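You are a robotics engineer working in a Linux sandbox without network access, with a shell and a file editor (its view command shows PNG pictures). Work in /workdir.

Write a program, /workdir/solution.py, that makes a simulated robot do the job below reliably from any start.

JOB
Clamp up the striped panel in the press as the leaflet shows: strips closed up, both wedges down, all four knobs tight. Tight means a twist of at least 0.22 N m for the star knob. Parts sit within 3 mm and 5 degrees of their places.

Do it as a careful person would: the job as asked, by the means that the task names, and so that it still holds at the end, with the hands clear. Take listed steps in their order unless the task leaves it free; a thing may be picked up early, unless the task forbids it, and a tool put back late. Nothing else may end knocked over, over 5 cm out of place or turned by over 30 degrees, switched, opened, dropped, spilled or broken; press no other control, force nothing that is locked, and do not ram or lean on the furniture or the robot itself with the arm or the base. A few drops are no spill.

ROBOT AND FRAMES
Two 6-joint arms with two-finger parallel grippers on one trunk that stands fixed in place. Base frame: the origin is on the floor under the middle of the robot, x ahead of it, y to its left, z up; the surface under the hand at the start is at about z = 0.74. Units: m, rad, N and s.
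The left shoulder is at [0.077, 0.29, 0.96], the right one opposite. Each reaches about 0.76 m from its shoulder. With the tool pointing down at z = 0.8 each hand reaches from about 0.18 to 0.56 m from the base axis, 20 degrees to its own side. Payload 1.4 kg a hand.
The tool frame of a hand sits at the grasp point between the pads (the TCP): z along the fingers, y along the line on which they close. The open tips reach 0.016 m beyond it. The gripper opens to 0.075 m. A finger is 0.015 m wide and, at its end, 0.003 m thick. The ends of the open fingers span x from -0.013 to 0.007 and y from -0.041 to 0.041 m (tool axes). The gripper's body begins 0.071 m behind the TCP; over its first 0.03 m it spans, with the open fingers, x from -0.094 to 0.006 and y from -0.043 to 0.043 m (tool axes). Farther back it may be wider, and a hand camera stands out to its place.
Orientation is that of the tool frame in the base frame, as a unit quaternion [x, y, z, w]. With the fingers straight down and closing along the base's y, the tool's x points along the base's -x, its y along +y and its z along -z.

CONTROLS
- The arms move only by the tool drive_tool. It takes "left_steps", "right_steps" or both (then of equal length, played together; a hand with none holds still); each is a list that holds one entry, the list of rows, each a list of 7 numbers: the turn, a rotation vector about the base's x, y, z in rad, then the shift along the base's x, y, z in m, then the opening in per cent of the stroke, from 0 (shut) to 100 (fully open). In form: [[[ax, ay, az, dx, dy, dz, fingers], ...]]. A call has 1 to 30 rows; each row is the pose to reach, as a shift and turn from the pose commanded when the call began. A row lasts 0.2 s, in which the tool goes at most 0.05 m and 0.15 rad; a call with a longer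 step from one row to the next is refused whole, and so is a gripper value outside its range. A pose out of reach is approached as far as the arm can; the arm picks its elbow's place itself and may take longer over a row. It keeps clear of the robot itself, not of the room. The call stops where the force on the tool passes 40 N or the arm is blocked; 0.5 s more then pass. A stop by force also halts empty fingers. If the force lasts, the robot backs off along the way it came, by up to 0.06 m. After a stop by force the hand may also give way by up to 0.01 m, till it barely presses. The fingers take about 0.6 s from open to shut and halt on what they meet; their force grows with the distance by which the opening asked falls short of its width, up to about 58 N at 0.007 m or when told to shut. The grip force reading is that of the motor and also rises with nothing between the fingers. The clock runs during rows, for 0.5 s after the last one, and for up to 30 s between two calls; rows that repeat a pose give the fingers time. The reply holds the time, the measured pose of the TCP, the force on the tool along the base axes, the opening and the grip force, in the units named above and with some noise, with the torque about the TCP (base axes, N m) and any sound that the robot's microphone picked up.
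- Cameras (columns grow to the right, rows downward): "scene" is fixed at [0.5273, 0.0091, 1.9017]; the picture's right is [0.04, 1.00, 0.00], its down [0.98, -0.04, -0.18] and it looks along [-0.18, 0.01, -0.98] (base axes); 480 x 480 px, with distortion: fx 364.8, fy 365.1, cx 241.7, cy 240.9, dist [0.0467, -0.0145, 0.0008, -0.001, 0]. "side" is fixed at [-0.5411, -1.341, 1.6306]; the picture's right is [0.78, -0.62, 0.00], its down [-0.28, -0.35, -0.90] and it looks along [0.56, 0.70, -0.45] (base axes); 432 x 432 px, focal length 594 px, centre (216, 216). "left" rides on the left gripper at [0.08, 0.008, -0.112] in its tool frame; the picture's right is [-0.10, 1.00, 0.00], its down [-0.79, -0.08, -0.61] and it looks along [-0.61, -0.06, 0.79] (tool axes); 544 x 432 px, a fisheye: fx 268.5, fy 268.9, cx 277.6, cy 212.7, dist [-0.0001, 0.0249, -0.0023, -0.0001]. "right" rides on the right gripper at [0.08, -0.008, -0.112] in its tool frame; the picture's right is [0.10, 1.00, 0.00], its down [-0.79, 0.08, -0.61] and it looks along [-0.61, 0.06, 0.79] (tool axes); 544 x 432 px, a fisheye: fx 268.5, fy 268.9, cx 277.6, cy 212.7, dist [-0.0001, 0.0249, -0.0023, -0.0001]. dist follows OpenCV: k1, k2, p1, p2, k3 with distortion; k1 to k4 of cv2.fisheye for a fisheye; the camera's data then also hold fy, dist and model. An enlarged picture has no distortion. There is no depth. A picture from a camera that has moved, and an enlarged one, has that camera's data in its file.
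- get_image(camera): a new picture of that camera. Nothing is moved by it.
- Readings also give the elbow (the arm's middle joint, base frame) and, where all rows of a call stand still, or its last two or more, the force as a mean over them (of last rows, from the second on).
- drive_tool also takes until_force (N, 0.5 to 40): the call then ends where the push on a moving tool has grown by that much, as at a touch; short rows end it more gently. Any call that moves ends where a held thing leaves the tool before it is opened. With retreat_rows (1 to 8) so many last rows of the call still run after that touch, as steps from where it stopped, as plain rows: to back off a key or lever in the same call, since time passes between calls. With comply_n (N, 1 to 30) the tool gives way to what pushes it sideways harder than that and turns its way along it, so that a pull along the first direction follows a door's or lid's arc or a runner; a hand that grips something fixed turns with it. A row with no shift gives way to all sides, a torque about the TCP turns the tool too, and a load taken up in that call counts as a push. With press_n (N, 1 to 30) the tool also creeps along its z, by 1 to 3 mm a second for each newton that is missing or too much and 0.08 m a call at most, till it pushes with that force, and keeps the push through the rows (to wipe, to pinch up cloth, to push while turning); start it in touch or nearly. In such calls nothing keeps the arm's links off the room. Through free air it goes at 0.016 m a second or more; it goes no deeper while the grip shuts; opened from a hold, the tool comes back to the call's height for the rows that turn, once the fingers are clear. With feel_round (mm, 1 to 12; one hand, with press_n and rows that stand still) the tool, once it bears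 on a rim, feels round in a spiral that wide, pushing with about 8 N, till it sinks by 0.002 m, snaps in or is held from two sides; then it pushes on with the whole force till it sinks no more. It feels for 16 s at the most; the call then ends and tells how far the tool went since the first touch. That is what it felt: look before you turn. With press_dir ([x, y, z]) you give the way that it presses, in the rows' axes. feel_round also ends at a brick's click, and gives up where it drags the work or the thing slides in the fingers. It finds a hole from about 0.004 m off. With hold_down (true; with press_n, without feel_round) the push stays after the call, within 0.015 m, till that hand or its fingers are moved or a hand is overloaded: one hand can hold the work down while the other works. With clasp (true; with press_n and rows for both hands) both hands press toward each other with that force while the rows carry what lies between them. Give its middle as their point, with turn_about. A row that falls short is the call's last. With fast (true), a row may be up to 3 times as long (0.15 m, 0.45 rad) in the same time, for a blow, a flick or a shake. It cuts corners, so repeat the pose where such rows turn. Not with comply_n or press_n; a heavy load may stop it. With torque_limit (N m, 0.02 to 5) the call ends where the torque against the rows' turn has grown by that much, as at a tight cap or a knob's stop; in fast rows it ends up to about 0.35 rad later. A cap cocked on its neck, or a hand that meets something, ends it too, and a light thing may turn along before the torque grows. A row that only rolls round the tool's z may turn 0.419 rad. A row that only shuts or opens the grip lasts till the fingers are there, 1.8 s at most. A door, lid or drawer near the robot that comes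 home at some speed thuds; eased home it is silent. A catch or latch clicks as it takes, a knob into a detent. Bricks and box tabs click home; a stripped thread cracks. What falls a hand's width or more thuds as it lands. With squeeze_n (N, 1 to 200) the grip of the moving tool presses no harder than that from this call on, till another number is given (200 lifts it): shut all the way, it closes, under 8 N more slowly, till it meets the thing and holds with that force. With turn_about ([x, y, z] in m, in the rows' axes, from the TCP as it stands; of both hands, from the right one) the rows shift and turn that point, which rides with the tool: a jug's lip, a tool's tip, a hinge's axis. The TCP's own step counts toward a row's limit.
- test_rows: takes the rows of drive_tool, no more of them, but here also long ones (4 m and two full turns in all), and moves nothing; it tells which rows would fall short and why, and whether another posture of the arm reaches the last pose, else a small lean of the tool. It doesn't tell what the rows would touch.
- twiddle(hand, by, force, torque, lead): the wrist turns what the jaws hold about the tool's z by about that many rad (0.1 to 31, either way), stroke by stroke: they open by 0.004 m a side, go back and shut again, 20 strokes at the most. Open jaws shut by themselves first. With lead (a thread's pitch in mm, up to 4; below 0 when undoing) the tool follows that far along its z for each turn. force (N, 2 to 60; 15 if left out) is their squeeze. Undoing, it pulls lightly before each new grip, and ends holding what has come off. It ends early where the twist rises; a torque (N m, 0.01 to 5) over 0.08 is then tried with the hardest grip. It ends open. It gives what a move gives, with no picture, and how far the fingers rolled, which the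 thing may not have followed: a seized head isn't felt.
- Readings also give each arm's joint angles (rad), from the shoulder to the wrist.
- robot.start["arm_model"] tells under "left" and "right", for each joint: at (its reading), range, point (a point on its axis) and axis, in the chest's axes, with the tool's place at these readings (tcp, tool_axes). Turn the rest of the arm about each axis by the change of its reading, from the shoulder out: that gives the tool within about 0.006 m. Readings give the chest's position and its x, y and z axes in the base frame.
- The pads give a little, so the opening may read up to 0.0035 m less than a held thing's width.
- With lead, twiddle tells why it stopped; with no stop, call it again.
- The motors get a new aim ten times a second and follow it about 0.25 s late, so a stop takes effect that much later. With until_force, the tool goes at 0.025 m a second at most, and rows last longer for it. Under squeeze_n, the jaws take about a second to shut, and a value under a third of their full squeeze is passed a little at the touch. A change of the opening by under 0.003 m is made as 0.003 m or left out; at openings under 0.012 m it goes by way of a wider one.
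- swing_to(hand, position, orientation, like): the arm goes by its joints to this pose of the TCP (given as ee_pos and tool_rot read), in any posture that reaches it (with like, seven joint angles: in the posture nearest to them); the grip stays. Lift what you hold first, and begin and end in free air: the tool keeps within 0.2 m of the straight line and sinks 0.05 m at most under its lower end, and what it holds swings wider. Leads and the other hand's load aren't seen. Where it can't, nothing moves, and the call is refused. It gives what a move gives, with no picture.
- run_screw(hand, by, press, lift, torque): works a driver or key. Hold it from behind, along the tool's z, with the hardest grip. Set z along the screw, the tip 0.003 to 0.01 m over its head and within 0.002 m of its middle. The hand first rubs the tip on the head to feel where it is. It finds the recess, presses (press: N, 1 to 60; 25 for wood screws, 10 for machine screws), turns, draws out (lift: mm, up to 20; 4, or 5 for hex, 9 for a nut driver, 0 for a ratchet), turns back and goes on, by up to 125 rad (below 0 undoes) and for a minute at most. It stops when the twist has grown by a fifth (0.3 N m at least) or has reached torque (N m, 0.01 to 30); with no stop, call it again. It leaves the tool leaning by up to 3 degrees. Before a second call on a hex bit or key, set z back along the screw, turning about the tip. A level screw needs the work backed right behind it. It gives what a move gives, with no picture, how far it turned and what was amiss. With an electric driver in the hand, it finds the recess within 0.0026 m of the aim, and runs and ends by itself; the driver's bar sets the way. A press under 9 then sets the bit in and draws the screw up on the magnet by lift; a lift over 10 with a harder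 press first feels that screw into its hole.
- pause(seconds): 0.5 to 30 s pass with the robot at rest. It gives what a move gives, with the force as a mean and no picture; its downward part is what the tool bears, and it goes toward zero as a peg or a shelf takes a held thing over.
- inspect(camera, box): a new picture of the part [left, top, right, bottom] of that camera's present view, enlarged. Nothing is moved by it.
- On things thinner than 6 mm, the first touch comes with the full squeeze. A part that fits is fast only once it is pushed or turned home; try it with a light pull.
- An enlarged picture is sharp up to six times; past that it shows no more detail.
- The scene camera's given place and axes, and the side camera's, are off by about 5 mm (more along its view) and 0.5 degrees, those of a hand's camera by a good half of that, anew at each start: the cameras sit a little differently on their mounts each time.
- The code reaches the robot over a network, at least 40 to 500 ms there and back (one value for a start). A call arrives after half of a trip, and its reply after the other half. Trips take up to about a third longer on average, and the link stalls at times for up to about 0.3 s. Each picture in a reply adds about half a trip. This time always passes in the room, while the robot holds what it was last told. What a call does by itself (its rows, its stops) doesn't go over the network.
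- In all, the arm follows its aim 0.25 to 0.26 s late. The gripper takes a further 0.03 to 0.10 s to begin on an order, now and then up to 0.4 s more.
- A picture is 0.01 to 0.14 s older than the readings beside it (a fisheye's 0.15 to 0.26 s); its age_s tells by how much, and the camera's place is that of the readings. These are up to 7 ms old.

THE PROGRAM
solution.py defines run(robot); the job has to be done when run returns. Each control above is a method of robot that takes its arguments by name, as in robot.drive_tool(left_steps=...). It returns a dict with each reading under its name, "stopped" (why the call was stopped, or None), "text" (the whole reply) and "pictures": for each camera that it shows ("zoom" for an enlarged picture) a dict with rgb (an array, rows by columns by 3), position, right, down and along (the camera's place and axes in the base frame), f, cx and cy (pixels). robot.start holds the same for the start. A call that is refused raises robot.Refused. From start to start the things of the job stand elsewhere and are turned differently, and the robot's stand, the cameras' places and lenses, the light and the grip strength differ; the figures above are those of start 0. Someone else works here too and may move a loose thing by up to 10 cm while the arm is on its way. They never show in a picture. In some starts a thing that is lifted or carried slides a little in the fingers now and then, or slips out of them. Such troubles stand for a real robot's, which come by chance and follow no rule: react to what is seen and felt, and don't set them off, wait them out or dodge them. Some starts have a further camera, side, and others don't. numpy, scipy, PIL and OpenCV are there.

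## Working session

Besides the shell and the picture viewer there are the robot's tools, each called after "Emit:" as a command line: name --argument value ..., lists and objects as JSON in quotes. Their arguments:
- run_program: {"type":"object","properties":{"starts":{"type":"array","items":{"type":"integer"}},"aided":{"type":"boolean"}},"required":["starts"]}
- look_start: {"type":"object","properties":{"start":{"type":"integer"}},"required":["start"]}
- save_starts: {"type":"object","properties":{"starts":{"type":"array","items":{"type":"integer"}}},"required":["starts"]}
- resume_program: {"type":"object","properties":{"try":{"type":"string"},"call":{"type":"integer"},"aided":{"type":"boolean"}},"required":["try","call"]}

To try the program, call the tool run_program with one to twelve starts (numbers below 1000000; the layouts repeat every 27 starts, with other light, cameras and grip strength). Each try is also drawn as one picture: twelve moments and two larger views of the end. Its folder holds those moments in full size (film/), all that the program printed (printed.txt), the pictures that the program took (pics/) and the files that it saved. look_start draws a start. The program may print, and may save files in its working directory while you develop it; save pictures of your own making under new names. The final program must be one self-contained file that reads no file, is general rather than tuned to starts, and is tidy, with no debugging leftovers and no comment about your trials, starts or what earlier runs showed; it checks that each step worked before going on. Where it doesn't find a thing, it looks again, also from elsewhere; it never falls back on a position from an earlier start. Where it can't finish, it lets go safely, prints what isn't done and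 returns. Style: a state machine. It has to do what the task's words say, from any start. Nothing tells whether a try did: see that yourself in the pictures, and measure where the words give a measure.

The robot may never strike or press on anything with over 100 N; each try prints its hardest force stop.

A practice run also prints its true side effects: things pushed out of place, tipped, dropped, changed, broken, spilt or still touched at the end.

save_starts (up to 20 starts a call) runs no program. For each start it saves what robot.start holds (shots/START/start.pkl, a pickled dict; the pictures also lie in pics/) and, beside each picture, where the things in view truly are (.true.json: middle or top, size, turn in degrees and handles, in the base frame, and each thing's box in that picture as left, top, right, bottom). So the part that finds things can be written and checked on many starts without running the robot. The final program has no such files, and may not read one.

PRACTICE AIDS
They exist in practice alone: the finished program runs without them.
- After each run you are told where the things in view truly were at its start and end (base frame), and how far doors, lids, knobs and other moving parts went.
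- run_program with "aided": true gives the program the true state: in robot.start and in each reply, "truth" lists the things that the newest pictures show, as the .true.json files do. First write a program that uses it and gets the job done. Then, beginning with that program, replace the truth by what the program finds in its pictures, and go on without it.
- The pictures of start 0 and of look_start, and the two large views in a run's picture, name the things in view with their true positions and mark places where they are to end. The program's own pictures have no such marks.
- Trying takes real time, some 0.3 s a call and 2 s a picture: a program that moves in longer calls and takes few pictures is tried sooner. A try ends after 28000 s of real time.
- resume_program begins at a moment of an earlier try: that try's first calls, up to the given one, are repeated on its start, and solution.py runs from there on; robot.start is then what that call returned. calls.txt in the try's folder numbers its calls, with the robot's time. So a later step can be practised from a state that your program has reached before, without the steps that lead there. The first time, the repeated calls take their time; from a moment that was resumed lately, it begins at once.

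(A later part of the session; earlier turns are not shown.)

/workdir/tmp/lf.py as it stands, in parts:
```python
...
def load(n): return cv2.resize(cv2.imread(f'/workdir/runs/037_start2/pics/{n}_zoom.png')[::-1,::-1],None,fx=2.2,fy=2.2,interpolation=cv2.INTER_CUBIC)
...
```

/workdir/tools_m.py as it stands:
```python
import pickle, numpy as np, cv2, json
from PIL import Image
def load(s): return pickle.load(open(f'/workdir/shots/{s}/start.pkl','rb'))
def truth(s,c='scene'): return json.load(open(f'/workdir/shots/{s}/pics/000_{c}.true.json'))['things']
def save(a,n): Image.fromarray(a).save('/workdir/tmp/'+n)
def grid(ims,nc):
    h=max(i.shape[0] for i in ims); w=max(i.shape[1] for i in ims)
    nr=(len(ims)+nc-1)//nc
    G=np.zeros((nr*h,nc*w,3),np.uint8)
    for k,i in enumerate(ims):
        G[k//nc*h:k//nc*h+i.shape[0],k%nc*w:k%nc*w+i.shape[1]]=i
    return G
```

```bash
cd /workdir; ls shots | head -40 | tr '\n' ' '; ls shots/0/pics; python - <<'E'
import json
d=json.load(open('/workdir/shots/0/pics/000_scene.true.json'))
print(json.dumps(d)[:3000])
E
cat dev.py
```

```text
0 1 10 11 12 13 14 15 16 17 18 19 2 20 21 22 23 24 25 26 27 28 29 3 30 31 32 33 34 35 36 37 38 39 4 5 6 7 8 9 000_left.json
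000_left.png
000_left.true.json
000_right.json
000_right.png
000_right.true.json
000_scene.json
000_scene.png
000_scene.true.json
000_side.json
000_side.png
000_side.true.json
{"time_s": 0.0, "things": [{"name": "wide ash strip", "centre": [0.506, 0.343, 0.749], "size": [0.24, 0.036, 0.018], "yaw": 11.0, "tilt": 0, "foot_top_z": [0.74, 0.758], "box": [336, 256, 371, 336]}, {"name": "narrow walnut strip", "centre": [0.342, 0.349, 0.749], "size": [0.24, 0.028, 0.018], "yaw": -162.0, "tilt": 0, "foot_top_z": [0.74, 0.758], "box": [332, 207, 368, 280]}, {"name": "narrow ash strip", "centre": [0.47, -0.206, 0.749], "size": [0.24, 0.026, 0.018], "yaw": -1.0, "tilt": 0, "foot_top_z": [0.74, 0.758], "box": [170, 254, 180, 333]}, {"name": "wide walnut strip", "centre": [0.393, -0.263, 0.749], "size": [0.24, 0.036, 0.018], "yaw": 3.0, "tilt": 0, "foot_top_z": [0.74, 0.758], "box": [148, 231, 165, 308]}, {"name": "narrow ash strip", "centre": [0.452, 0.236, 0.749], "size": [0.24, 0.026, 0.018], "yaw": -10.0, "tilt": 0, "foot_top_z": [0.74, 0.758], "box": [308, 243, 324, 319]}, {"name": "narrow walnut strip", "centre": [0.419, 0.16, 0.749], "size": [0.24, 0.028, 0.018], "yaw": 3.0, "tilt": 0, "foot_top_z": [0.74, 0.758], "box": [285, 254, 301, 309]}, {"name": "wide ash strip", "centre": [0.425, 0.44, 0.749], "size": [0.24, 0.036, 0.018], "yaw": 179.0, "tilt": 0, "foot_top_z": [0.74, 0.758], "box": [371, 230, 392, 307]}, {"name": "press wedge", "centre": [0.621, -0.441, 0.763], "size": [0.03, 0.027, 0.046], "yaw": -93.0, "tilt": 0, "foot_top_z": [0.74, 0.786], "box": [87, 344, 103, 354]}, {"name": "oak clamping bar", "centre": [0.467, -0.337, 0.75], "size": [0.026, 0.272, 0.02], "yaw": -96.0, "tilt": 0, "foot_top_z": [0.74, 0.76], "box": [122, 250, 142, 339]}, {"name": "press wedge",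 "centre": [0.311, -0.138, 0.763], "size": [0.03, 0.027, 0.046], "yaw": 19.0, "tilt": 0, "foot_top_z": [0.74, 0.786], "box": [188, 233, 201, 246]}, {"name": "oak clamping bar", "centre": [0.435, -0.394, 0.75], "size": [0.026, 0.272, 0.02], "yaw": -90.0, "tilt": 0, "foot_top_z": [0.74, 0.76], "box": [107, 240, 120, 330]}, {"name": "star knob", "centre": [0.442, -0.487, 0.751], "size": [0.035, 0.035, 0.022], "yaw": -8.0, "tilt": 0, "foot_top_z": [0.74, 0.762], "box": [76, 282, 89, 294]}, {"name": "star knob", "centre": [0.629, -0.222, 0.751], "size": [0.035, 0.035, 0.022], "yaw": -93.0, "tilt": 0, "foot_top_z": [0.74, 0.762], "box": [163, 340, 175, 353]}, {"name": "star knob", "centre": [0.327, -0.513, 0.751], "size": [0.035, 0.035, 0.022], "yaw": -93.0, "tilt": 0, "foot_top_z": [0.74, 0.762], "box": [68, 245, 81, 258]}, {"name": "star knob", "centre": [0.286, -0.456, 0.751], "size": [0.035, 0.035, 0.022], "yaw": 7.0, "tilt": 0, "foot_top_z": [0.74, 0.762], "box": [87, 232, 100, 243]}, {"name": "model divider", "centre": [0.345, -0.623, 0.8], "size": [0.018, 0.08, 0.104], "yaw": -90.0, "tilt": 0, "foot_top_z": [0.748, 0.852], "box": [18, 244, 40, 272]}]}
import sys,pickle,time,json; sys.path.insert(0,'/workdir')
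from core import *
from tools_m import *
np.set_printoptions(precision=2,suppress=True,linewidth=190,legacy="1.25")
KIND={'wide ash strip':'wide ash','narrow ash strip':'narrow ash','wide walnut strip':'wide walnut','narrow walnut strip':'narrow walnut','oak clamping bar':'bar','press wedge':'wedge','star knob':'knob'}
def true_things(T):
    out=[]
    for t in T:
        k=KIND.get(t['name'])
        if k: out.append((k,Pose.flat(t['centre'][0],t['centre'][1],t['foot_top_z'][0],np.radians(t['yaw'])+(np.pi/2 if k=='bar' else np.pi/6 if k=='knob' else 0))))
    return out
def draw(m,k=0,scale=2,crop=None):
    v=m.views[k]; im=cv2.resize(v.rgb,None,fx=scale,fy=scale,interpolation=cv2.INTER_CUBIC)
    for item,view,P,T,w in m.groups:
        if view is v:
            for u,w_ in (v.pixels(item.local(P))+.5)*scale-.5:
                if 1<=u<im.shape[1]-1 and 0<=w_<im.shape[0]-1: im[max(int(w_+.5)-1,0):int(w_+.5)+1,int(u+.5)-1:int(u+.5)+1]=(0,255,255) if not item.rides else (255,0,255)
    return im
import os,traceback
class Counted:
    def __init__(s,robot,n=0): s._r,s.n,s.start,s.Refused=robot,n,robot.start,robot.Refused; s.last=robot.start
    def __getattr__(s,k):
        f=getattr(s._r,k)
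        def g(**kw):
            s.n+=1; r=f(**kw)
            if 'clock' in r: s.last=r
            extra=[l for l in r['text'].split('\n') if any(w in l.lower() for w in ('sound','click','thud','crack','heard','stopp','short'))]
            if extra or k in('twiddle',): note('CALL',s.n,k,extra if k!='twiddle' else r['text'][:300])
            return r
        return g
def checkpoint(job,name):
    r=job.robot; job.robot=None
    for h in job.hands: h.robot=None
    pickle.dump((job,r.n,DEV.n),open(f'ck_{name}.pkl','wb')); attach(job,r); note('CHECKPOINT',name,'call',r.n,'clock',r.last.get('clock'))
def attach(job,r):
    job.robot=r
    for h in job.hands: h.robot=r
def restore(robot,path):
    job,n,DEV.n=pickle.load(open('/workdir/runs/'+path,'rb')); attach(job,Counted(robot,n))
    for t in job.things: t.shape=SHAPES[t.kind]
    return job
def start_no(): return int(os.getcwd().split('start')[-1].split('_')[0])
def true_world(job):
    for h in job.hands: h.park()
    T=job.robot.get_image(camera='scene')['truth']; s=start_no()%27; pp=pickle.load(open('/workdir/tmp/presspos.pkl','rb'))[s]
    job.press=Thing('press',Pose.flat(.415+.05*round((pp[0]-.415)/.05),-.07+.05*round((pp[1]+.07)/.05),BENCH))
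    job.things=[job.press]+[Thing(k,p@Pose.flat(0,0,0,np.pi/2) if k=='wedge' else p) for k,p in true_things(T)]
def tell(job,h,kind='star knob',near=None):
    T=job.robot.get_image(camera=h.name)['truth']; near=h.tool.p if near is None else near
    t=min([t for t in T if t['name']==kind],key=lambda t:np.linalg.norm(np.subtract(t['centre'],near)),default=None)
    note('   TRUTH',t and {k:v for k,v in t.items() if k not in('name','size','box')})
def attach(job,r):
    job.robot=job.survey.robot=r
    for h in job.hands: h.robot=r
def checkpoint(job,name):
    r=job.robot; attach(job,None); v,job.survey.views=job.survey.views,[]; p,job.survey.plan=getattr(job.survey,'plan',None),None
    pickle.dump((job,r.n,DEV.n),open(f'ck_{name}.pkl','wb')); attach(job,r); job.survey.views,job.survey.plan=v,p
def restore(robot,path):
    job,n,DEV.n=pickle.load(open(glob.glob('/workdir/runs/'+path)[0],'rb')); attach(job,Counted(robot,n))
    for t in job.things: t.shape=SHAPES.get(t.kind,t.shape)
    return job
import glob
def hook(job,state):
    checkpoint(job,job.robot.n)
    if state is State.RECOVER:
        for h in job.hands:
            if not h.parked: job.robot.get_image(camera=h.name)
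        job.robot.get_image(camera='scene')
DEV.hook=staticmethod(hook)
def rep(job,tag=''):
    T=job.robot.get_image(camera='scene').get('truth',[]); o=job.press.pose.p; o=np.array([.415+.05*round((o[0]-.415)/.05),-.07+.05*round((o[1]+.07)/.05),.74])
    note('TRUTH',tag,' '.join('%s%s'%(t['name'].split()[-1][:2],np.round((t['centre']-o)*1e3).astype(int).tolist()) for t in sorted(T,key=lambda t:(t['name'].split()[-1],-t['centre'][0])) if t['centre'][2]>.77 and abs(t['centre']-o)[:2].max()<.15).replace(', ',','))
class Halt(Exception): pass
def hook(job,state):
    checkpoint(job,job.robot.n)
    if state is State.RECOVER:
        for h in job.hands:
            if not h.parked: job.robot.get_image(camera=h.name)
        job.robot.get_image(camera='scene')
    if state.name in getattr(DEV,'report',()): rep(job)
    if state.name in getattr(DEV,'halt',()):
        for h in job.hands: job.retire(h)
        rep(job); raise Halt
DEV.hook=staticmethod(hook)
Thing.settled=False
```

```bash
cd /workdir; N=runs/052_start243/notes.txt; grep -n "" $N | cut -c1-200 | grep -v "guess\|search\|:move\|  pic\|:look" | sed -n '/STATE CLOSE_STRIP 2[0-9][0-9]/,/STATE SET_BAR/p' | tail -60
```

```text
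341:STATE CLOSE_STRIP 228 440.4
345:SITS narrow walnut [-0.9, -0.3, -0.1, 14.8, -2.2, -20.2]
351:strip 5 short 7.9493 slack [6.98 5.95] [6.92 6.65 6.72 6.53 6.5 ]
356:strip 5 short 3.2531 slack [1.63 1.29] [2.66 2.54 2.32 1.93 1.64]
360:strip 5 short 1.4601 slack [1.6  0.97] [1.67 1.33 1.32 1.06 1.14]
361:STATE LAY_STRIP 243 462.2
362:FETCH wide ash left lean 0.15  cost 0 0 [0.43 0.44 0.74] 0.0 direct
366:pick wide ash seen off [-0.59 -0.28  0.    0.    0.   -1.4 ] 0.79
369:gripped wide ash 0.0357 0.036 off [0.77 0.49 1.31]
371:  still moving [-0.48 -0.19  0.53] 1.836
374:  grasp change [-0.5  -0.04 -0.42 -0.49 -1.52 -0.94]
378:  grasp change [ 0.07 -0.04 -0.11 -0.08  0.78  0.25]
381:  retry wide ash 0.2973 0.1754
384:SITS wide ash [0.8, -1.6, -0.0, -0.0, -0.0, 1.0]
385:STATE CLOSE_STRIP 261 495.3
389:SITS wide ash [0.8, 0.1, 0.1, -7.6, 0.1, 0.7]
395:strip 6 short 1.4704 slack [1.9  0.94] [1.43 1.03 1.18 0.97 1.25 1.41]
399:strip 6 short 1.4228 slack [2.06 1.01] [1.64 1.27 1.38 1.07 1.31 1.45]
400:STATE SET_WEDGE 272 513.8
401:FETCH wedge right lean 0.45  cost 0.9959 0 [ 0.62 -0.44  0.74] 0.0 direct
406:pick wedge seen off [ -0.55  -0.84   0.     0.     0.   -23.46] 0.74
409:gripped wedge 0.0289 0.03 off [-0.59 -0.24 -1.42]
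411:  still moving [ 0.73 -0.21  2.55] 0.6881
414:  grasp change [-0.36 -0.28 -2.61 20.68 -4.1   7.17]
418:  grasp change [-0.06 -0.03  0.49  0.44 -4.37  0.2 ]
422:  grasp change [ 0.18 -0.04 -0.46  1.05  8.05  1.03]
423:  wedge miss [-0.64 -1.72 -0.  ] [  0.47   2.71 -10.42   4.75]
428:  grasp change [ 0.03 -0.02 -0.05  0.23  0.63  0.9 ]
429:  wedge miss [ 0.14 -0.65 -0.  ] [ 0.33  3.3  -5.16  4.29]
433:  grasp change [ 1.14 -0.06  0.31  0.7  23.15  0.02]
434:  wedge in [-101.68 -100.33   38.09]
438:SITS wedge [-0.2, -0.1, 0.0, 2.7, -2.0, 0.4]
439:SITS wedge [-0.2, -0.1, 0.0, 2.7, -2.0, 0.4]
440:STATE SET_WEDGE 310 570.8
441:FETCH wedge left lean 0.3  cost 0.6651 0 [ 0.31 -0.14  0.74] 0.0 direct
446:pick wedge seen off [ 0.29  0.29  0.    0.    0.   -9.55] 0.69
450:gripped wedge 0.0258 0.027 off [-0.97 -1.62 -2.41]
452:  still moving [-0.09 -0.3   0.83] 0.7771
455:  grasp change [ -1.11   0.14  -0.29  -1.55 -20.89  -4.49]
457:  still moving [-0.46  0.46 -0.77] 1.7386
460:  grasp change [ 0.26 -0.7  -1.03 17.09  8.63 -1.01]
464:  grasp change [  1.15  -0.21  -0.09   2.72 -11.13  -0.33]
465:  wedge miss [-0.22  0.82  0.  ] [-0.24  8.56 -3.83  0.72]
470:  grasp change [ 0.04  0.02 -0.06  0.13  0.    0.17]
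471:  wedge miss [-1.06 -0.99 -0.  ] [ 0.98 -3.25 -3.12  1.56]
476:  grasp change [-0.05 -0.05  0.05  1.07 -0.48  0.41]
477:  wedge miss [ 0.51 -1.26 -0.  ] [ 1.26 -0.49 -0.8   0.47]
482:  grasp change [-0.   -0.02  0.    0.41 -0.09  0.25]
483:  wedge miss [ 0.39  1.1  -0.  ] [ 0.35 -0.58 -1.59 -3.98]
487:  grasp change [ 0.07  0.02 -0.07 -0.21  0.86  0.28]
488:  wedge in [-99.73 101.39  39.15]
490:  retry wedge 0.7838 0.1113
493:SITS wedge [0.3, 1.4, 0.0, -31.4, -0.8, -2.8]
498:  retry wedge 0.7054 0.1113
501:SITS wedge [0.4, 1.3, 0.0, -34.4, 0.5, -2.2]
502:SITS wedge [0.4, 1.3, 0.0, -34.4, 0.5, -2.2]
503:STATE DRIVE_WEDGES 367 655.8
504:TRUTH  st[90,1,41] st[62,0,41] st[39,0,41] st[12,0,41] st[-15,-1,41] st[-38,0,41] st[-66,-1,41] we[-97,100,41] we[-98,-100,43]
505:STATE SET_BAR 368 655.8
```

View /workdir/runs/052_start243/film.png

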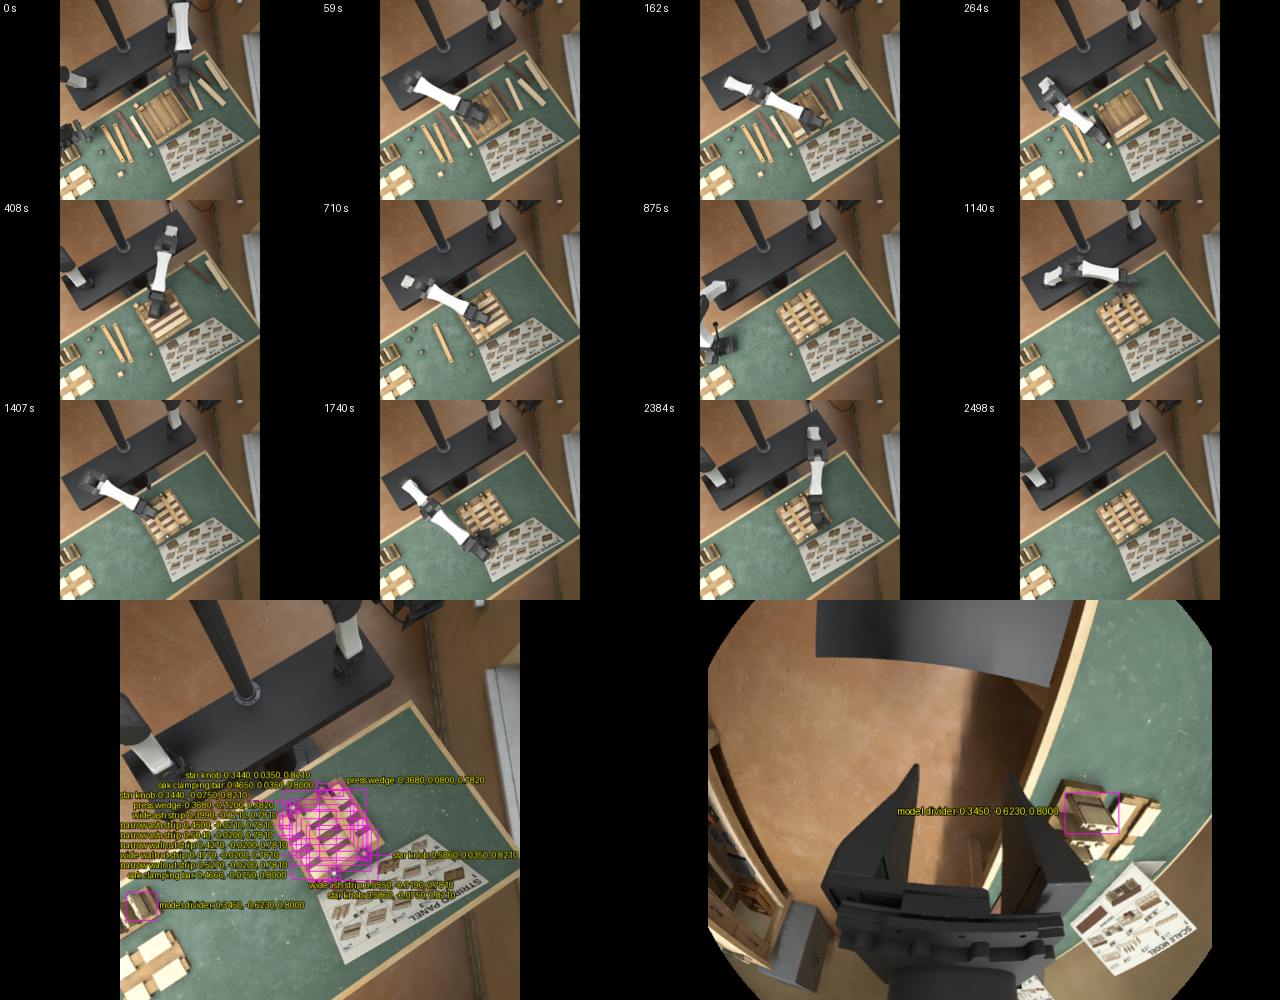

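```bash
cd /workdir; N=runs/052_start247/notes.txt; grep -n "" $N | cut -c1-200 | grep -v "guess\|search\|:move\|  pic\|:look\|still mov" | sed -n '/STATE SET_WEDGE 316/,/STATE SET_BAR/p' | tail -60; grep -n "SITS wedge" $N | tail -4;  for s in 243 244 245 252 253 257 267 269; do echo == $s; grep "SITS wedge" runs/052_start$s/notes.txt; done
```

```text
1004:STATE SET_WEDGE 316 513.9
1005:FETCH wedge right lean 0.15  cost 2.7254 0 [ 0.39 -0.46  0.74] 0.0 direct
1010:pick wedge seen off [-1.21 -1.01  0.    0.    0.   -6.93] 0.97
1013:gripped wedge 0.029 0.03 off [ 0.59  0.55 -0.72]
1017:  grasp change [ -1.49  -0.17  -1.45   6.6  -28.28  -0.37]
1018:TRUTH dropped wedge 0.0648
1019:TROUBLE injected
1020:STATE RECOVER 332 543.1
1021:STATE SURVEY 334 543.1
1076:SURVEY [('press', 0), ('leaflet', 0), ('bar', 2.0), ('bar', 2.0), ('knob', 1.7), ('knob', 1.7), ('knob', 1.7), ('knob', 1.7), ('wedge', 1.9), ('wedge', 1.9), ('stranger', 0), ('stranger', 0)]
1077:MISSING [] 
1078:STATE SET_WEDGE 346 552.0
1079:FETCH wedge right lean 0.15  cost 2.4151 0 [ 0.39 -0.46  0.74] 0.0 direct
1083:pick wedge seen off [ -0.65  -2.28   0.     0.     0.   -13.72] 1.0
1086:gripped wedge 0.029 0.03 off [-1.2   0.62  1.83]
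1090:  grasp change [ -1.94   0.07  -1.    -0.01 -28.56  -1.54]
1091:TRUTH dropped wedge 0.0626
1092:TROUBLE injected
1093:STATE RECOVER 360 582.9
1094:STATE SURVEY 362 582.9
1149:SURVEY [('press', 0), ('leaflet', 0), ('bar', 2.0), ('bar', 2.0), ('knob', 1.7), ('knob', 1.7), ('knob', 1.7), ('knob', 1.7), ('wedge', 1.9), ('wedge', 1.9), ('stranger', 0), ('stranger', 0)]
1150:MISSING [] 
1151:STATE SET_WEDGE 374 591.9
1152:FETCH wedge right lean 0.15  cost 2.3191 0 [ 0.39 -0.46  0.74] 0.0 direct
1156:pick wedge seen off [-0.58 -2.73  0.    0.    0.   -7.85] 1.0
1159:gripped wedge 0.029 0.03 off [0.34 0.48 0.26]
1163:  grasp change [ -1.28   0.03   1.47   1.88 -23.96   1.17]
1167:  grasp change [ 0.19 -0.08  0.36  1.7   9.59  0.32]
1171:  grasp change [-0.2  -0.18  0.16  3.33  2.97  0.12]
1172:  wedge miss [-0.35 -0.28 -0.  ] [ 0.54  2.59 -3.1  -0.66]
1176:  grasp change [ 1.27  0.17 -0.75 -3.93 19.91 -0.13]
1177:  wedge in [-101.61  -99.66   40.44]
1179:  retry wedge 0.3333 0.0726
1182:SITS wedge [-0.4, 1.2, 0.0, -13.3, -2.3, 1.4]
1183:SITS wedge [-0.4, 1.2, 0.0, -13.3, -2.3, 1.4]
1184:STATE SET_WEDGE 402 637.1
1185:FETCH wedge right lean 0.72  cost 0.506 0 [ 0.72 -0.26  0.74] 0.0 direct
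1189:pick wedge seen off [ 0.4   1.26  0.    0.    0.   11.79] 0.62
1192:gripped wedge 0.0259 0.027 off [ 0.35  0.85 -0.91]
1196:  grasp change [-0.92 -0.07 -0.6   0.92 13.35 -1.47]
1200:  grasp change [ 1.34  0.2  -1.87 -1.09  2.69  0.15]
1204:  grasp change [ 0.46 -0.03 -0.66  2.66  1.19 -0.19]
1205:  wedge miss [1.72 0.53 0.  ] [-2.19  1.85  3.9   3.1 ]
1211:  grasp change [ 0.12 -0.08 -0.18  2.99  0.37  0.31]
1212:  wedge miss [-0.08  0.6   0.  ] [-1.63 -3.74  6.79  2.22]
1216:  grasp change [ -1.05   0.15  -0.44  -4.41 -40.55   2.26]
1217:  wedge in [-100.02  101.64   41.02]
1219:  retry wedge 0.6339 0.1704
1222:SITS wedge [0.2, 1.6, -0.0, -13.0, 1.4, 0.2]
1228:SITS wedge [0.2, 1.8, 0.0, -7.8, 1.3, 0.4]
1232:  retry wedge 0.6486 0.1735
1235:SITS wedge [0.2, 1.8, 0.0, -6.9, 1.0, 0.4]
1239:  retry wedge 0.396 0.0172
1242:SITS wedge [0.3, 2.2, 0.0, -4.2, 0.3, -1.3]
1243:SITS wedge [0.3, 2.2, 0.0, -4.2, 0.3, -1.3]
1244:STATE DRIVE_WEDGES 460 700.3
1245:TRUTH  st[90,0,41] st[62,1,41] st[39,0,41] st[12,0,41] st[-15,0,41] st[-38,1,41] st[-66,0,41] we[-97,103,41] we[-98,-99,43]
1247:  retry wedge 0.3919 0.1706
1251:STATE SET_BAR 466 710.6
1242:SITS wedge [0.3, 2.2, 0.0, -4.2, 0.3, -1.3]
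1243:SITS wedge [0.3, 2.2, 0.0, -4.2, 0.3, -1.3]
2024:SITS wedge [0.5, 2.9, -3.1, -8.7, -2.4, -0.5]
2031:SITS wedge [-0.2, 0.6, -1.3, -0.5, -4.1, 2.3]
== 243
SITS wedge [-0.2, -0.1, 0.0, 2.7, -2.0, 0.4]
SITS wedge [-0.2, -0.1, 0.0, 2.7, -2.0, 0.4]
SITS wedge [0.3, 1.4, 0.0, -31.4, -0.8, -2.8]
SITS wedge [0.4, 1.3, 0.0, -34.4, 0.5, -2.2]
SITS wedge [0.4, 1.3, 0.0, -34.4, 0.5, -2.2]
SITS wedge [0.7, 0.3, -3.7, -27.0, -1.1, -2.7]
SITS wedge [0.1, -0.1, -1.9, 0.2, -2.1, -0.0]
== 244
SITS wedge [-0.2, 0.8, 0.0, 6.0, -1.4, -0.2]
SITS wedge [-0.2, 0.8, 0.0, 6.0, -1.4, -0.2]
SITS wedge [-0.1, -0.9, 0.0, 22.0, -0.8, 0.3]
SITS wedge [-0.1, -0.9, 0.0, 22.0, -0.8, 0.3]
SITS wedge [0.1, -0.4, -2.1, -5.2, -8.6, 2.8]
SITS wedge [-0.0, 1.1, -1.6, 6.5, -7.3, 1.4]
== 245
SITS wedge [-0.1, -3.5, 0.0, 33.7, -0.9, -0.4]
SITS wedge [-0.2, -1.3, 0.0, 26.3, -0.3, -1.5]
SITS wedge [-0.2, -1.3, 0.0, 26.3, -0.3, -1.5]
SITS wedge [-0.3, -0.2, 0.0, 23.4, -3.0, 2.5]
SITS wedge [-0.3, -0.2, 0.0, 23.4, -3.0, 2.5]
SITS wedge [-0.3, 0.3, 0.3, 6.5, -4.9, 4.3]
SITS wedge [-0.0, -1.0, -1.5, 16.2, -1.4, -1.0]
== 252
SITS wedge [0.1, 2.2, 0.0, -11.8, 3.6, 0.4]
SITS wedge [0.3, -2.0, 0.0, 14.3, 5.8, 2.8]
SITS wedge [0.3, -1.5, 0.0, 13.5, 8.4, -1.1]
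SITS wedge [0.3, -0.6, 0.0, -6.5, 6.6, 3.8]
SITS wedge [0.3, -0.6, 0.0, -6.5, 6.6, 3.8]
SITS wedge [-0.3, -0.4, 0.0, 48.7, -1.2, 7.2]
SITS wedge [-0.3, -0.7, 0.0, 52.5, -1.6, 6.6]
SITS wedge [-0.1, -0.5, 0.0, 19.6, -0.4, -0.6]
SITS wedge [-0.1, -0.5, 0.0, 19.6, -0.4, -0.6]
SITS wedge [-0.2, -1.1, -0.1, 8.7, -2.7, 2.8]
SITS wedge [-0.2, 0.5, 0.2, -1.4, -9.5, 2.4]
== 253
SITS wedge [-0.2, -1.2, 0.0, 24.7, -1.1, 1.6]
SITS wedge [-0.2, -1.2, 0.0, 24.7, -1.1, 1.6]
SITS wedge [-0.3, -1.7, -0.0, 46.3, -1.9, 3.3]
SITS wedge [-0.1, 0.3, -0.0, 3.3, -1.1, 0.7]
SITS wedge [-0.1, 0.3, -0.0, 3.3, -1.1, 0.7]
SITS wedge [0.1, 0.1, -1.9, -4.2, -8.3, 3.7]
SITS wedge [-0.1, -0.9, -1.4, 4.9, -1.9, 0.0]
== 257
SITS wedge [-0.4, 0.5, 0.0, 14.2, -2.5, 1.8]
SITS wedge [-0.4, 0.5, 0.0, 14.2, -2.5, 1.8]
SITS wedge [-0.0, -0.9, 0.0, 9.6, -0.2, 0.6]
SITS wedge [-0.0, -0.9, 0.0, 9.6, -0.2, 0.6]
SITS wedge [-0.2, -0.8, -0.3, -3.2, -9.1, 2.6]
SITS wedge [-0.2, 0.6, -0.0, 5.7, -10.2, 2.3]
== 267
SITS wedge [-0.1, 0.7, 0.0, -44.4, -0.6, -1.6]
SITS wedge [-0.1, 1.5, 0.0, -40.0, -0.9, -1.6]
SITS wedge [0.1, 0.8, 0.0, -22.9, 0.6, 0.6]
SITS wedge [0.1, 0.8, 0.0, -22.9, 0.6, 0.6]
SITS wedge [-0.5, 3.2, 0.0, -36.5, -5.3, -1.7]
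SITS wedge [-0.0, 0.3, 0.0, 3.7, -0.1, -0.2]
SITS wedge [-0.0, 0.3, 0.0, 3.7, -0.1, -0.2]
SITS wedge [-0.4, 0.4, 0.4, -5.3, -5.3, 1.2]
SITS wedge [0.2, 1.1, -2.3, -12.7, -4.0, -0.3]
== 269
SITS wedge [-0.1, 0.0, -0.0, 9.4, -0.7, -0.9]
SITS wedge [-0.1, 0.0, -0.0, 9.4, -0.7, -0.9]
SITS wedge [-0.1, -0.2, 0.0, 11.0, -0.7, -0.3]
SITS wedge [-0.1, -0.2, 0.0, 11.0, -0.7, -0.3]
SITS wedge [-0.4, 0.0, 0.3, -0.4, -6.7, 4.0]
SITS wedge [-0.3, 0.0, -0.3, 8.1, -8.2, 3.3]
```

```bash
cd /workdir; for f in $(grep -l "held thing left" runs/*/notes.txt); do echo "$f: $(grep -v '^move\|^  \|^look' $f | grep -B3 '^CALL.*held thing left' | grep 'FETCH\|CALL' | cut -c1-90 | tr '\n' '|')"; done; ls -d runs/*/ | wc -l; cat src/c_fit.py
```

```text
runs/028_start2/notes.txt: CALL 500 drive_tool ['stopped in row 4 (right hand): the held thing left the tool; the com|
runs/047_start140/notes.txt: FETCH narrow ash left lean 0.15  cost 0 1.8594 [0.43 0.19 0.74] direct|CALL 184 drive_tool ['stopped in row 6 (left hand): the held thing left the tool; the comm|FETCH narrow ash left lean 0.15  cost 0 1.8594 [0.43 0.19 0.74] direct|CALL 207 drive_tool ['stopped in row 3 (left hand): the held thing left the tool; the comm|
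runs/048_start201/notes.txt: CALL 287 drive_tool ['stopped in row 1 (left hand): the held thing left the tool; the comm|
runs/050_start224/notes.txt: CALL 127 drive_tool ['stopped in row 1 (left hand): the held thing left the tool; the comm|
runs/050_start225/notes.txt: CALL 1264 drive_tool ['stopped in row 6 (right hand): the held thing left the tool; the co|CALL 1294 drive_tool ['stopped in row 3 (right hand): the held thing left the tool; the co|CALL 1326 drive_tool ['stopped in row 6 (right hand): the held thing left the tool; the co|CALL 1383 drive_tool ['stopped in row 7 (right hand): the held thing left the tool; the co|CALL 1414 drive_tool ['stopped in row 3 (right hand): the held thing left the tool; the co|
runs/050_start232/notes.txt: CALL 226 drive_tool ['stopped in row 1 (left hand): the held thing left the tool; the comm|
runs/052_start266/notes.txt: FETCH narrow ash right lean 0.15  cost 0 0 [ 0.39 -0.16  0.74] 0.0 direct|CALL 123 drive_tool ['stopped in row 5 (right hand): the held thing left the tool; the com|
runs/052_start269/notes.txt: FETCH narrow ash left lean 0.15  cost 0 1.1372 [0.5  0.29 0.74] 0.0 direct|CALL 136 drive_tool ['stopped in row 3 (left hand): the held thing left the tool; the comm|
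93


# ---------------------------------------------------------------- matching shapes to pictures

FIXED = np.zeros((6, 0))
RANDOM = np.random.default_rng(1)


def lying(shift, turn):
    """The spread of a thing that may slide and turn on a level surface."""
    return np.diag([shift, shift, 0, 0, 0, turn])[:, [0, 1, 5]]


def loose(shift, turn):
    return np.diag(np.r_[np.broadcast_to(shift, 3), np.broadcast_to(turn, 3)])


class Item:
    """A shape in a match. The spread's columns are its one-sigma twists; a rider moves with the camera.

    A match tells how much of its edges is in view (seen), which share of that meets an edge in the
    picture (agree), and that share for the edges that fix its least certain motion (firm).
    """

    def __init__(self, shape, pose, spread=FIXED, rides=False, measured=True, outline=False):
        self.shape, self.start, self.pose, self.spread = shape, pose, pose, spread
        self.rides, self.measured, self.outline = rides, measured, outline
        self.seen, self.agree, self.firm, self.found = 0, 0.0, 0.0, False

    @property
    def quality(self):
        return (self.agree + self.firm) / 2 if self.spread.size else self.agree


class Match:
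    """Finds the camera's and the items' poses at which the items' edges meet those in the pictures."""

    def __init__(self, views, camera, spread, items):
        self.views, self.start, self.camera, self.spread, self.items = views, camera, camera, spread, items
        ends = np.cumsum([spread.shape[1]] + [item.spread.shape[1] for item in items])
        self.own = slice(0, ends[0])
        for item, a, b in zip(items, ends, ends[1:]):
            item.own = slice(a, b)
        self.z = np.zeros(ends[-1])
        self.cov = np.eye(ends[-1])
        self.score = self.agree = 0.0
        self._place(self.z)
        self._sample()

    def _place(self, z):
        self.z = z
        self.camera = self.start.nudged(self.spread @ z[self.own])
        for item in self.items:
            item.pose = item.start.nudged(item.spread @ z[item.own])
            item.frame = self.start if item.rides else self.camera
            item.local = item.frame.inv @ item.pose

    def _sample(self):
        """Choose the edge points that are in view, each in the sharpest picture that shows it."""
        self.groups = []
        eyes = [item.local.inv for item in self.items]
        for item, eye in zip(self.items, eyes):
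            if not item.measured:
                continue
            P, T = item.shape.edges(eye.p)
            C = item.local(P)
            which = np.full(len(P), -1)
            for k, view in sorted(enumerate(self.views), key=lambda e: e[1].focal[0]):
                which[view.shows(C)] = k
            keep = np.flatnonzero(which >= 0)
            for other, inward in zip(self.items, eyes):
                if len(keep) and not item.outline:
                    keep = keep[~other.shape.hides(inward(C[keep]), inward.p)]
            for k, view in enumerate(self.views):
                mine = keep[which[keep] == k]
                if len(mine):
                    length = np.linalg.norm(view.pixels(item.local(P[mine] + 1e-3 * T[mine])) - view.pixels(C[mine]), axis=1)
                    self.groups.append((item, view, P[mine], T[mine], np.clip(length * 1.5, 0, 1)))

    def _project(self):
        """For each picture: the points' pixels, normals, weights, items and their motion per variable."""
        out = {}
        for item, view, P, T, weight in self.groups:
            C = item.local(P)
            uv, G = view.pixels(C), view.gradient(C)
            tangent = unit(np.einsum("nij,nj->ni", G, T @ item.local.R.T) + 1e-9)
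            G = G @ item.frame.R.T
            J = np.zeros((len(P), 2, len(self.z)))
            lever = P @ item.pose.R.T
            J[..., item.own] = np.concatenate([G, np.cross(lever[:, None], G)], 2) @ item.spread
            if not item.rides:
                lever = lever + item.pose.p - self.camera.p
                J[..., self.own] = -np.concatenate([G, np.cross(lever[:, None], G)], 2) @ self.spread
            owner = np.full(len(P), self.items.index(item))
            out.setdefault(view, []).append((uv, np.c_[-tangent[:, 1], tangent[:, 0]], weight, owner, J))
        return [(view, *(np.concatenate(x) for x in zip(*parts))) for view, parts in out.items()]

    def search(self, tries=3, crowd=1200):
        """Anneal a crowd of guesses on the edge maps, then refine the best distinct ones."""
        total = sum(len(group[2]) for group in self.groups)
        if total < 12:
            return self.refine()
        parts = []
        for view, uv, normal, weight, _, J in self._project():
            pick = RANDOM.random(len(uv)) < weight * 350 / total
            facing = np.round(np.arctan2(normal[pick, 1], normal[pick, 0]) * 8 / np.pi).astype(int) % 8
            parts.append((view, np.float32(uv[pick]), facing, np.float32(J[pick])))
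        motion = np.concatenate([J.reshape(-1, len(self.z)) for *_, J in parts])
        _, size, axes = np.linalg.svd(motion / np.sqrt(max(len(motion), 1) / 2), full_matrices=False)
        axes, size = axes[size > 1.0], size[size > 1.0]
        if not len(size):
            return self.refine()
        parts = [(view, uv, facing, J @ np.float32(axes.T)) for view, uv, facing, J in parts]

        def cost(guesses, blur):
            misses = []
            for view, uv, facing, J in parts:
                at = (uv[..., None] + J @ np.float32(guesses.T) + 0.5).astype(np.int32)
                x, y = np.clip(at[:, 0], 0, view.size[0] - 1), np.clip(at[:, 1], 0, view.size[1] - 1)
                misses.append(np.minimum(view.edge_maps[facing[:, None], y, x] / blur, 1))
            return np.concatenate(misses).mean(0) + 0.004 * (guesses ** 2).sum(1)

        guesses = RANDOM.normal(size=(2 * crowd, len(size))) * 1.2
        guesses[0] = 0
        for blur in np.geomspace(np.clip(size[0] * 0.6, 3, 14), 2.5, 6):
            best = guesses[np.argsort(cost(guesses, blur))[:crowd // 12]]
            step = np.minimum(blur * 0.45 / size, 0.6)
            guesses = np.r_[best, np.repeat(best, 11, 0) + RANDOM.normal(size=(11 * len(best), len(size))) * step]
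        guesses = guesses[np.argsort(cost(guesses, 2.5))]
        results = []
        for _ in range(tries):
            if len(guesses):
                self._place(guesses[0] @ axes)
                self.refine((5, 3, 2))
                results.append((self.score, self.z))
                guesses = guesses[np.linalg.norm((guesses - guesses[0]) * size, axis=1) > 4]
        self._place(max(results, key=lambda r: r[0])[1])
        return self.refine((3, 2, 2))

    def brightness(self, C):
        """The pictures' brightness at points in the camera's frame, or NaN where they are hidden."""
        points, shade = C.reshape(-1, 3), np.full(C.shape[:-1], np.nan).ravel()
        hidden = np.any([item.shape.hides(item.local.inv(points), item.local.inv.p) for item in self.items], 0)
        for view in self.views:
            uv, shown = np.float32(view.pixels(points)), view.shows(points) & ~hidden
            shade[shown] = cv2.remap(np.float32(view.rgb).mean(2), uv[:, :1], uv[:, 1:], cv2.INTER_LINEAR)[shown, 0]
        return shade.reshape(C.shape[:-1])

    def retry(self, item, starts, spread, margin=0.03):
        """Search for one item alone, from other starts and more widely, and keep what fits better by the margin."""
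        others = [Item(other.shape, item.frame @ other.local, measured=False) for other in self.items if other is not item]
        rivals = [Item(item.shape, start, spread) for start in starts]
        for rival in rivals:
            Match(self.views, item.frame, FIXED, [rival] + others).search(3, 720)
        best = max(rivals, key=lambda rival: rival.quality * min(2 * rival.seen / item.seen, 1))
        if best.quality > item.quality + margin and best.agree > item.agree + margin and 2 * best.seen > item.seen:
            item.start, self.z[item.own] = best.pose, 0
            self._place(self.z)
            self.refine()

    def refine(self, reaches=(5, 3, 2, 2)):
        """Robust least squares on the colour steps found across the edges."""
        self._sample()
        for item in self.items:
            item.seen, item.agree, item.firm = 0, 0.0, 0.0
        if not self.groups:
            return self
        for reach in reaches:
            rows = [(np.einsum("ni,nik->nk", normal, J), weight, owner, *view.edge_peaks(uv, normal, reach))
                    for view, uv, normal, weight, owner, J in self._project()]
            A, weight, owner, offset, strength = (np.concatenate(x) for x in zip(*rows))
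            trust = np.minimum(strength / 10, 1) * (strength / np.maximum(strength[:, :1], 1e-6)) ** 0.5
            step = np.zeros(len(self.z))
            for width in np.geomspace(reach / 2, max(reach / 5, 0.5), 4):
                miss = offset - (A @ step)[:, None]
                pull = trust / (1 + (miss / width) ** 2) ** 2
                nearest = pull.argmax(1)[:, None]
                w = np.take_along_axis(pull, nearest, 1)[:, 0] * weight / max(width, 1.2) ** 2
                information = (A.T * w) @ A + np.eye(len(step))
                step = np.linalg.solve(information, A.T @ (w * np.take_along_axis(offset, nearest, 1)[:, 0]) - self.z)
            self._place(self.z + step)
        hit = ((np.abs(offset - (A @ step)[:, None]) < 1.0) & (strength > 3)).any(1) * weight
        for k, item in enumerate(self.items):
            item.seen = weight[owner == k].sum()
            item.agree = hit[owner == k].sum() / max(item.seen, 1)
            mine = A[owner == k, item.own]
            if mine.size:
                whole, met = ((mine.T * w[owner == k]) @ mine + np.eye(mine.shape[1]) for w in (weight, hit))
                item.firm = np.linalg.eigvals(np.linalg.solve(whole, met)).real.min()
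        self.cov = np.linalg.inv(information)
        self.agree = hit.sum() / max(weight.sum(), 1)
        self.score = self.agree - 0.002 * self.z @ self.z
        return self
```

```bash
cd /workdir; cat runs/04[7-9]*/notes.txt runs/05*/notes.txt | grep "^pick \(wide\|narrow\|bar\)" | awk '{k=$2; if($2!="bar")k=$2" "$3; print k, $NF}' | python -c "
import sys,collections,numpy as np
d=collections.defaultdict(list)
for l in sys.stdin:
    *k,q=l.split()
    try: d[' '.join(k)].append(float(q))
    except: pass
for k,v in d.items(): print(k,len(v),np.sort(v)[:12],np.median(v))
"; grep -n "TOPPLED\|toppled\|\.rest\b\|RESTS" src/*.py | grep -v "hand.rest\|self.rest = " | cut -c1-170; cat tmp/p2.py
```

```text
wide ash 66 [0.41 0.64 0.68 0.68 0.69 0.69 0.71 0.74 0.74 0.75 0.76 0.77] 0.91
narrow walnut 69 [0.28 0.53 0.53 0.63 0.66 0.66 0.67 0.67 0.68 0.68 0.69 0.69] 0.81
narrow ash 75 [0.3  0.45 0.47 0.48 0.49 0.5  0.56 0.58 0.63 0.67 0.68 0.68] 0.77
wide walnut 32 [0.54 0.56 0.57 0.58 0.66 0.68 0.69 0.69 0.71 0.75 0.75 0.75] 0.79
bar 61 [0.24 0.26 0.6  0.6  0.64 0.66 0.67 0.69 0.69 0.7  0.7  0.71] 0.82
src/d_hand.py:162:            self.anchor(self.rest)
src/e_survey.py:12:# The tilts toward +x, each after a spin, at which a toppled part comes to rest.
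src/e_survey.py:13:TOPPLED = {"wedge": [(np.pi / 2, 0), (1.416, np.pi), (np.pi / 2, np.pi / 2), (np.pi / 2, -np.pi / 2), (np.pi, 0)],
src/e_survey.py:22:RESTS = {kind: [Pose()] + [grounded(SHAPES[kind], rot(tilt * Y) @ rot(spin * Z)) for tilt, spin in TOPPLED.get(kind, ())] for kind in WEIGHT}
src/e_survey.py:48:        return min(RESTS[self.kind], key=lambda rest: (self.pose @ rest.inv).tilt)
src/e_survey.py:51:    def toppled(self):
src/e_survey.py:52:        return self.rest.tilt > 0
src/e_survey.py:56:        return (self.pose @ self.rest.inv).p
src/e_survey.py:263:        def toppled(kind):
src/e_survey.py:265:            return [(kind, pose, lying(0.004, 0.2)) for place in places for pose in all_round(place, RESTS[kind][1:])]
src/e_survey.py:271:                rated.append((agree + plan.fills(thing) - 0.1 * thing.toppled, thing))
src/e_survey.py:284:        choose([guess for kind in TOPPLED if wanted(kind) for guess in standing(kind) + toppled(kind)], 1.0)
src/f_cell.py:60:def toppled_grips(kind, rest):
src/f_cell.py:71:GRIPS = {kind: {rest: sorted(toppled_grips(kind, rest) if rest.tilt > 0 else upright_grips(kind), key=lambda grip: grip.cost)
src/f_cell.py:72:                for rest in RESTS[kind]} for kind in WEIGHT}
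src/f_cell.py:117:            if thing.kind in TOPPLED and not thing.oriented and item.seen > 10:
src/f_cell.py:118:                if thing.kind == "wedge" and not thing.toppled:
src/f_cell.py:120:                if thing.toppled or item.quality < 0.6:
src/f_cell.py:122:                    match.retry(item, all_round(thing.place, RESTS[thing.kind]), lying(0.004, 0.25), 0.03 if thing.toppled else 0.12)
src/f_cell.py:184:                for rest in RESTS[kind] if len(shifts) else ():
src/f_cell.py:298:        grips = GRIPS[things[0].kind][things[0].rest]
src/f_cell.py:319:            for spot in self.free_spots(thing, thing.rest) if holds else ():
src/f_cell.py:336:            for yaw in np.arange(0, 2 * np.pi / likeness(thing.kind, thing.rest) - 0.01, np.pi / 4):
src/f_cell.py:345:        hand, planned, rest = hold.hand, thing.pose, thing.rest
src/f_cell.py:349:        thing.oriented = thing.oriented or thing.kind in TOPPLED
src/f_cell.py:350:        if thing.rest is not rest:
src/f_cell.py:352:        if thing.kind == "knob" and not thing.toppled:
src/f_cell.py:369:        if abs(hand.width - hold.grip.width + 0.0015) > (0.012 if hold.grip.rough or thing.toppled else 0.0035):
src/f_cell.py:404:        self.look(hand, zoom=CLOSE if thing.kind in TOPPLED else None, strict=False)
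src/f_cell.py:407:        self.release(hand, 0.02 if thing.kind in TOPPLED else 0.01)
src/f_cell.py:408:        thing.pose, thing.sighted, thing.oriented = level(thing.pose), False, thing.oriented and thing.kind not in TOPPLED
src/f_cell.py:415:        for spot in self.free_spots(thing, thing.rest):
src/f_cell.py:416:            for place in (spot @ turn for turn in all_round((0, 0, 0), [Pose()], likeness(thing.kind, thing.rest))):
src/f_cell.py:491:        """A carry toward the goal for one of the things, or else one that helps a toppled thing up."""
src/f_cell.py:492:        standing = [thing for thing in things if not thing.toppled]
src/f_cell.py:496:        better = grounded(thing.shape, rot(-min(thing.rest.tilt, np.pi / 2) * Y) @ thing.rest.R)
src/f_cell.py:507:            if thing.kind in TOPPLED and not thing.oriented and (carry is None or hold.grip.rough or thing.toppled):
src/f_cell.py:509:            elif carry is None and thing.kind == "knob" and not thing.toppled:
src/f_cell.py:514:                note("FETCH", thing.kind, hold.hand.name, "lean", hold.grip.lean, "rough" * hold.grip.rough, "cost", hold.cost, end.cost, thing.pose.p, 
src/k_run.py:67:        note("MISSING", [kind for kind in COUNT if sum(thing.kind == kind for thing in self.things) < COUNT[kind]], "TOPPLED" * any(t.weight and t.toppled
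import sys,pickle,time; sys.path.insert(0,'/workdir')
from dev import *
job,n,_=pickle.load(open(sys.argv[1],'rb'))
for t in job.things: t.shape=SHAPES.get(t.kind,t.shape); t.misses=0
kind=sys.argv[2]; t=job.spare(kind)[0]; R=np.random.default_rng(0); spots=list(job.free_spots(t,Pose()))
print(len(spots))
for k in range(1,len(RESTS[kind])):
  for rep in range(3):
    p=spots[R.integers(len(spots))].p; t.pose=Pose.flat(*p,R.uniform(0,7))@RESTS[kind][k]; t0=time.time(); out=[]
    for i in range(5):
      c=job.next_carry([t],None)
      if c is None: out.append('FAIL'); break
      t.pose=c[2].pose; out.append(f"{c[1].hand.name[0]}{c[1].grip.lean}{'R'*c[1].grip.rough}>{RESTS[kind].index(t.rest)}")
      if not t.toppled: break
    print(k,p[:2],*out,round(time.time()-t0),flush=True)
```

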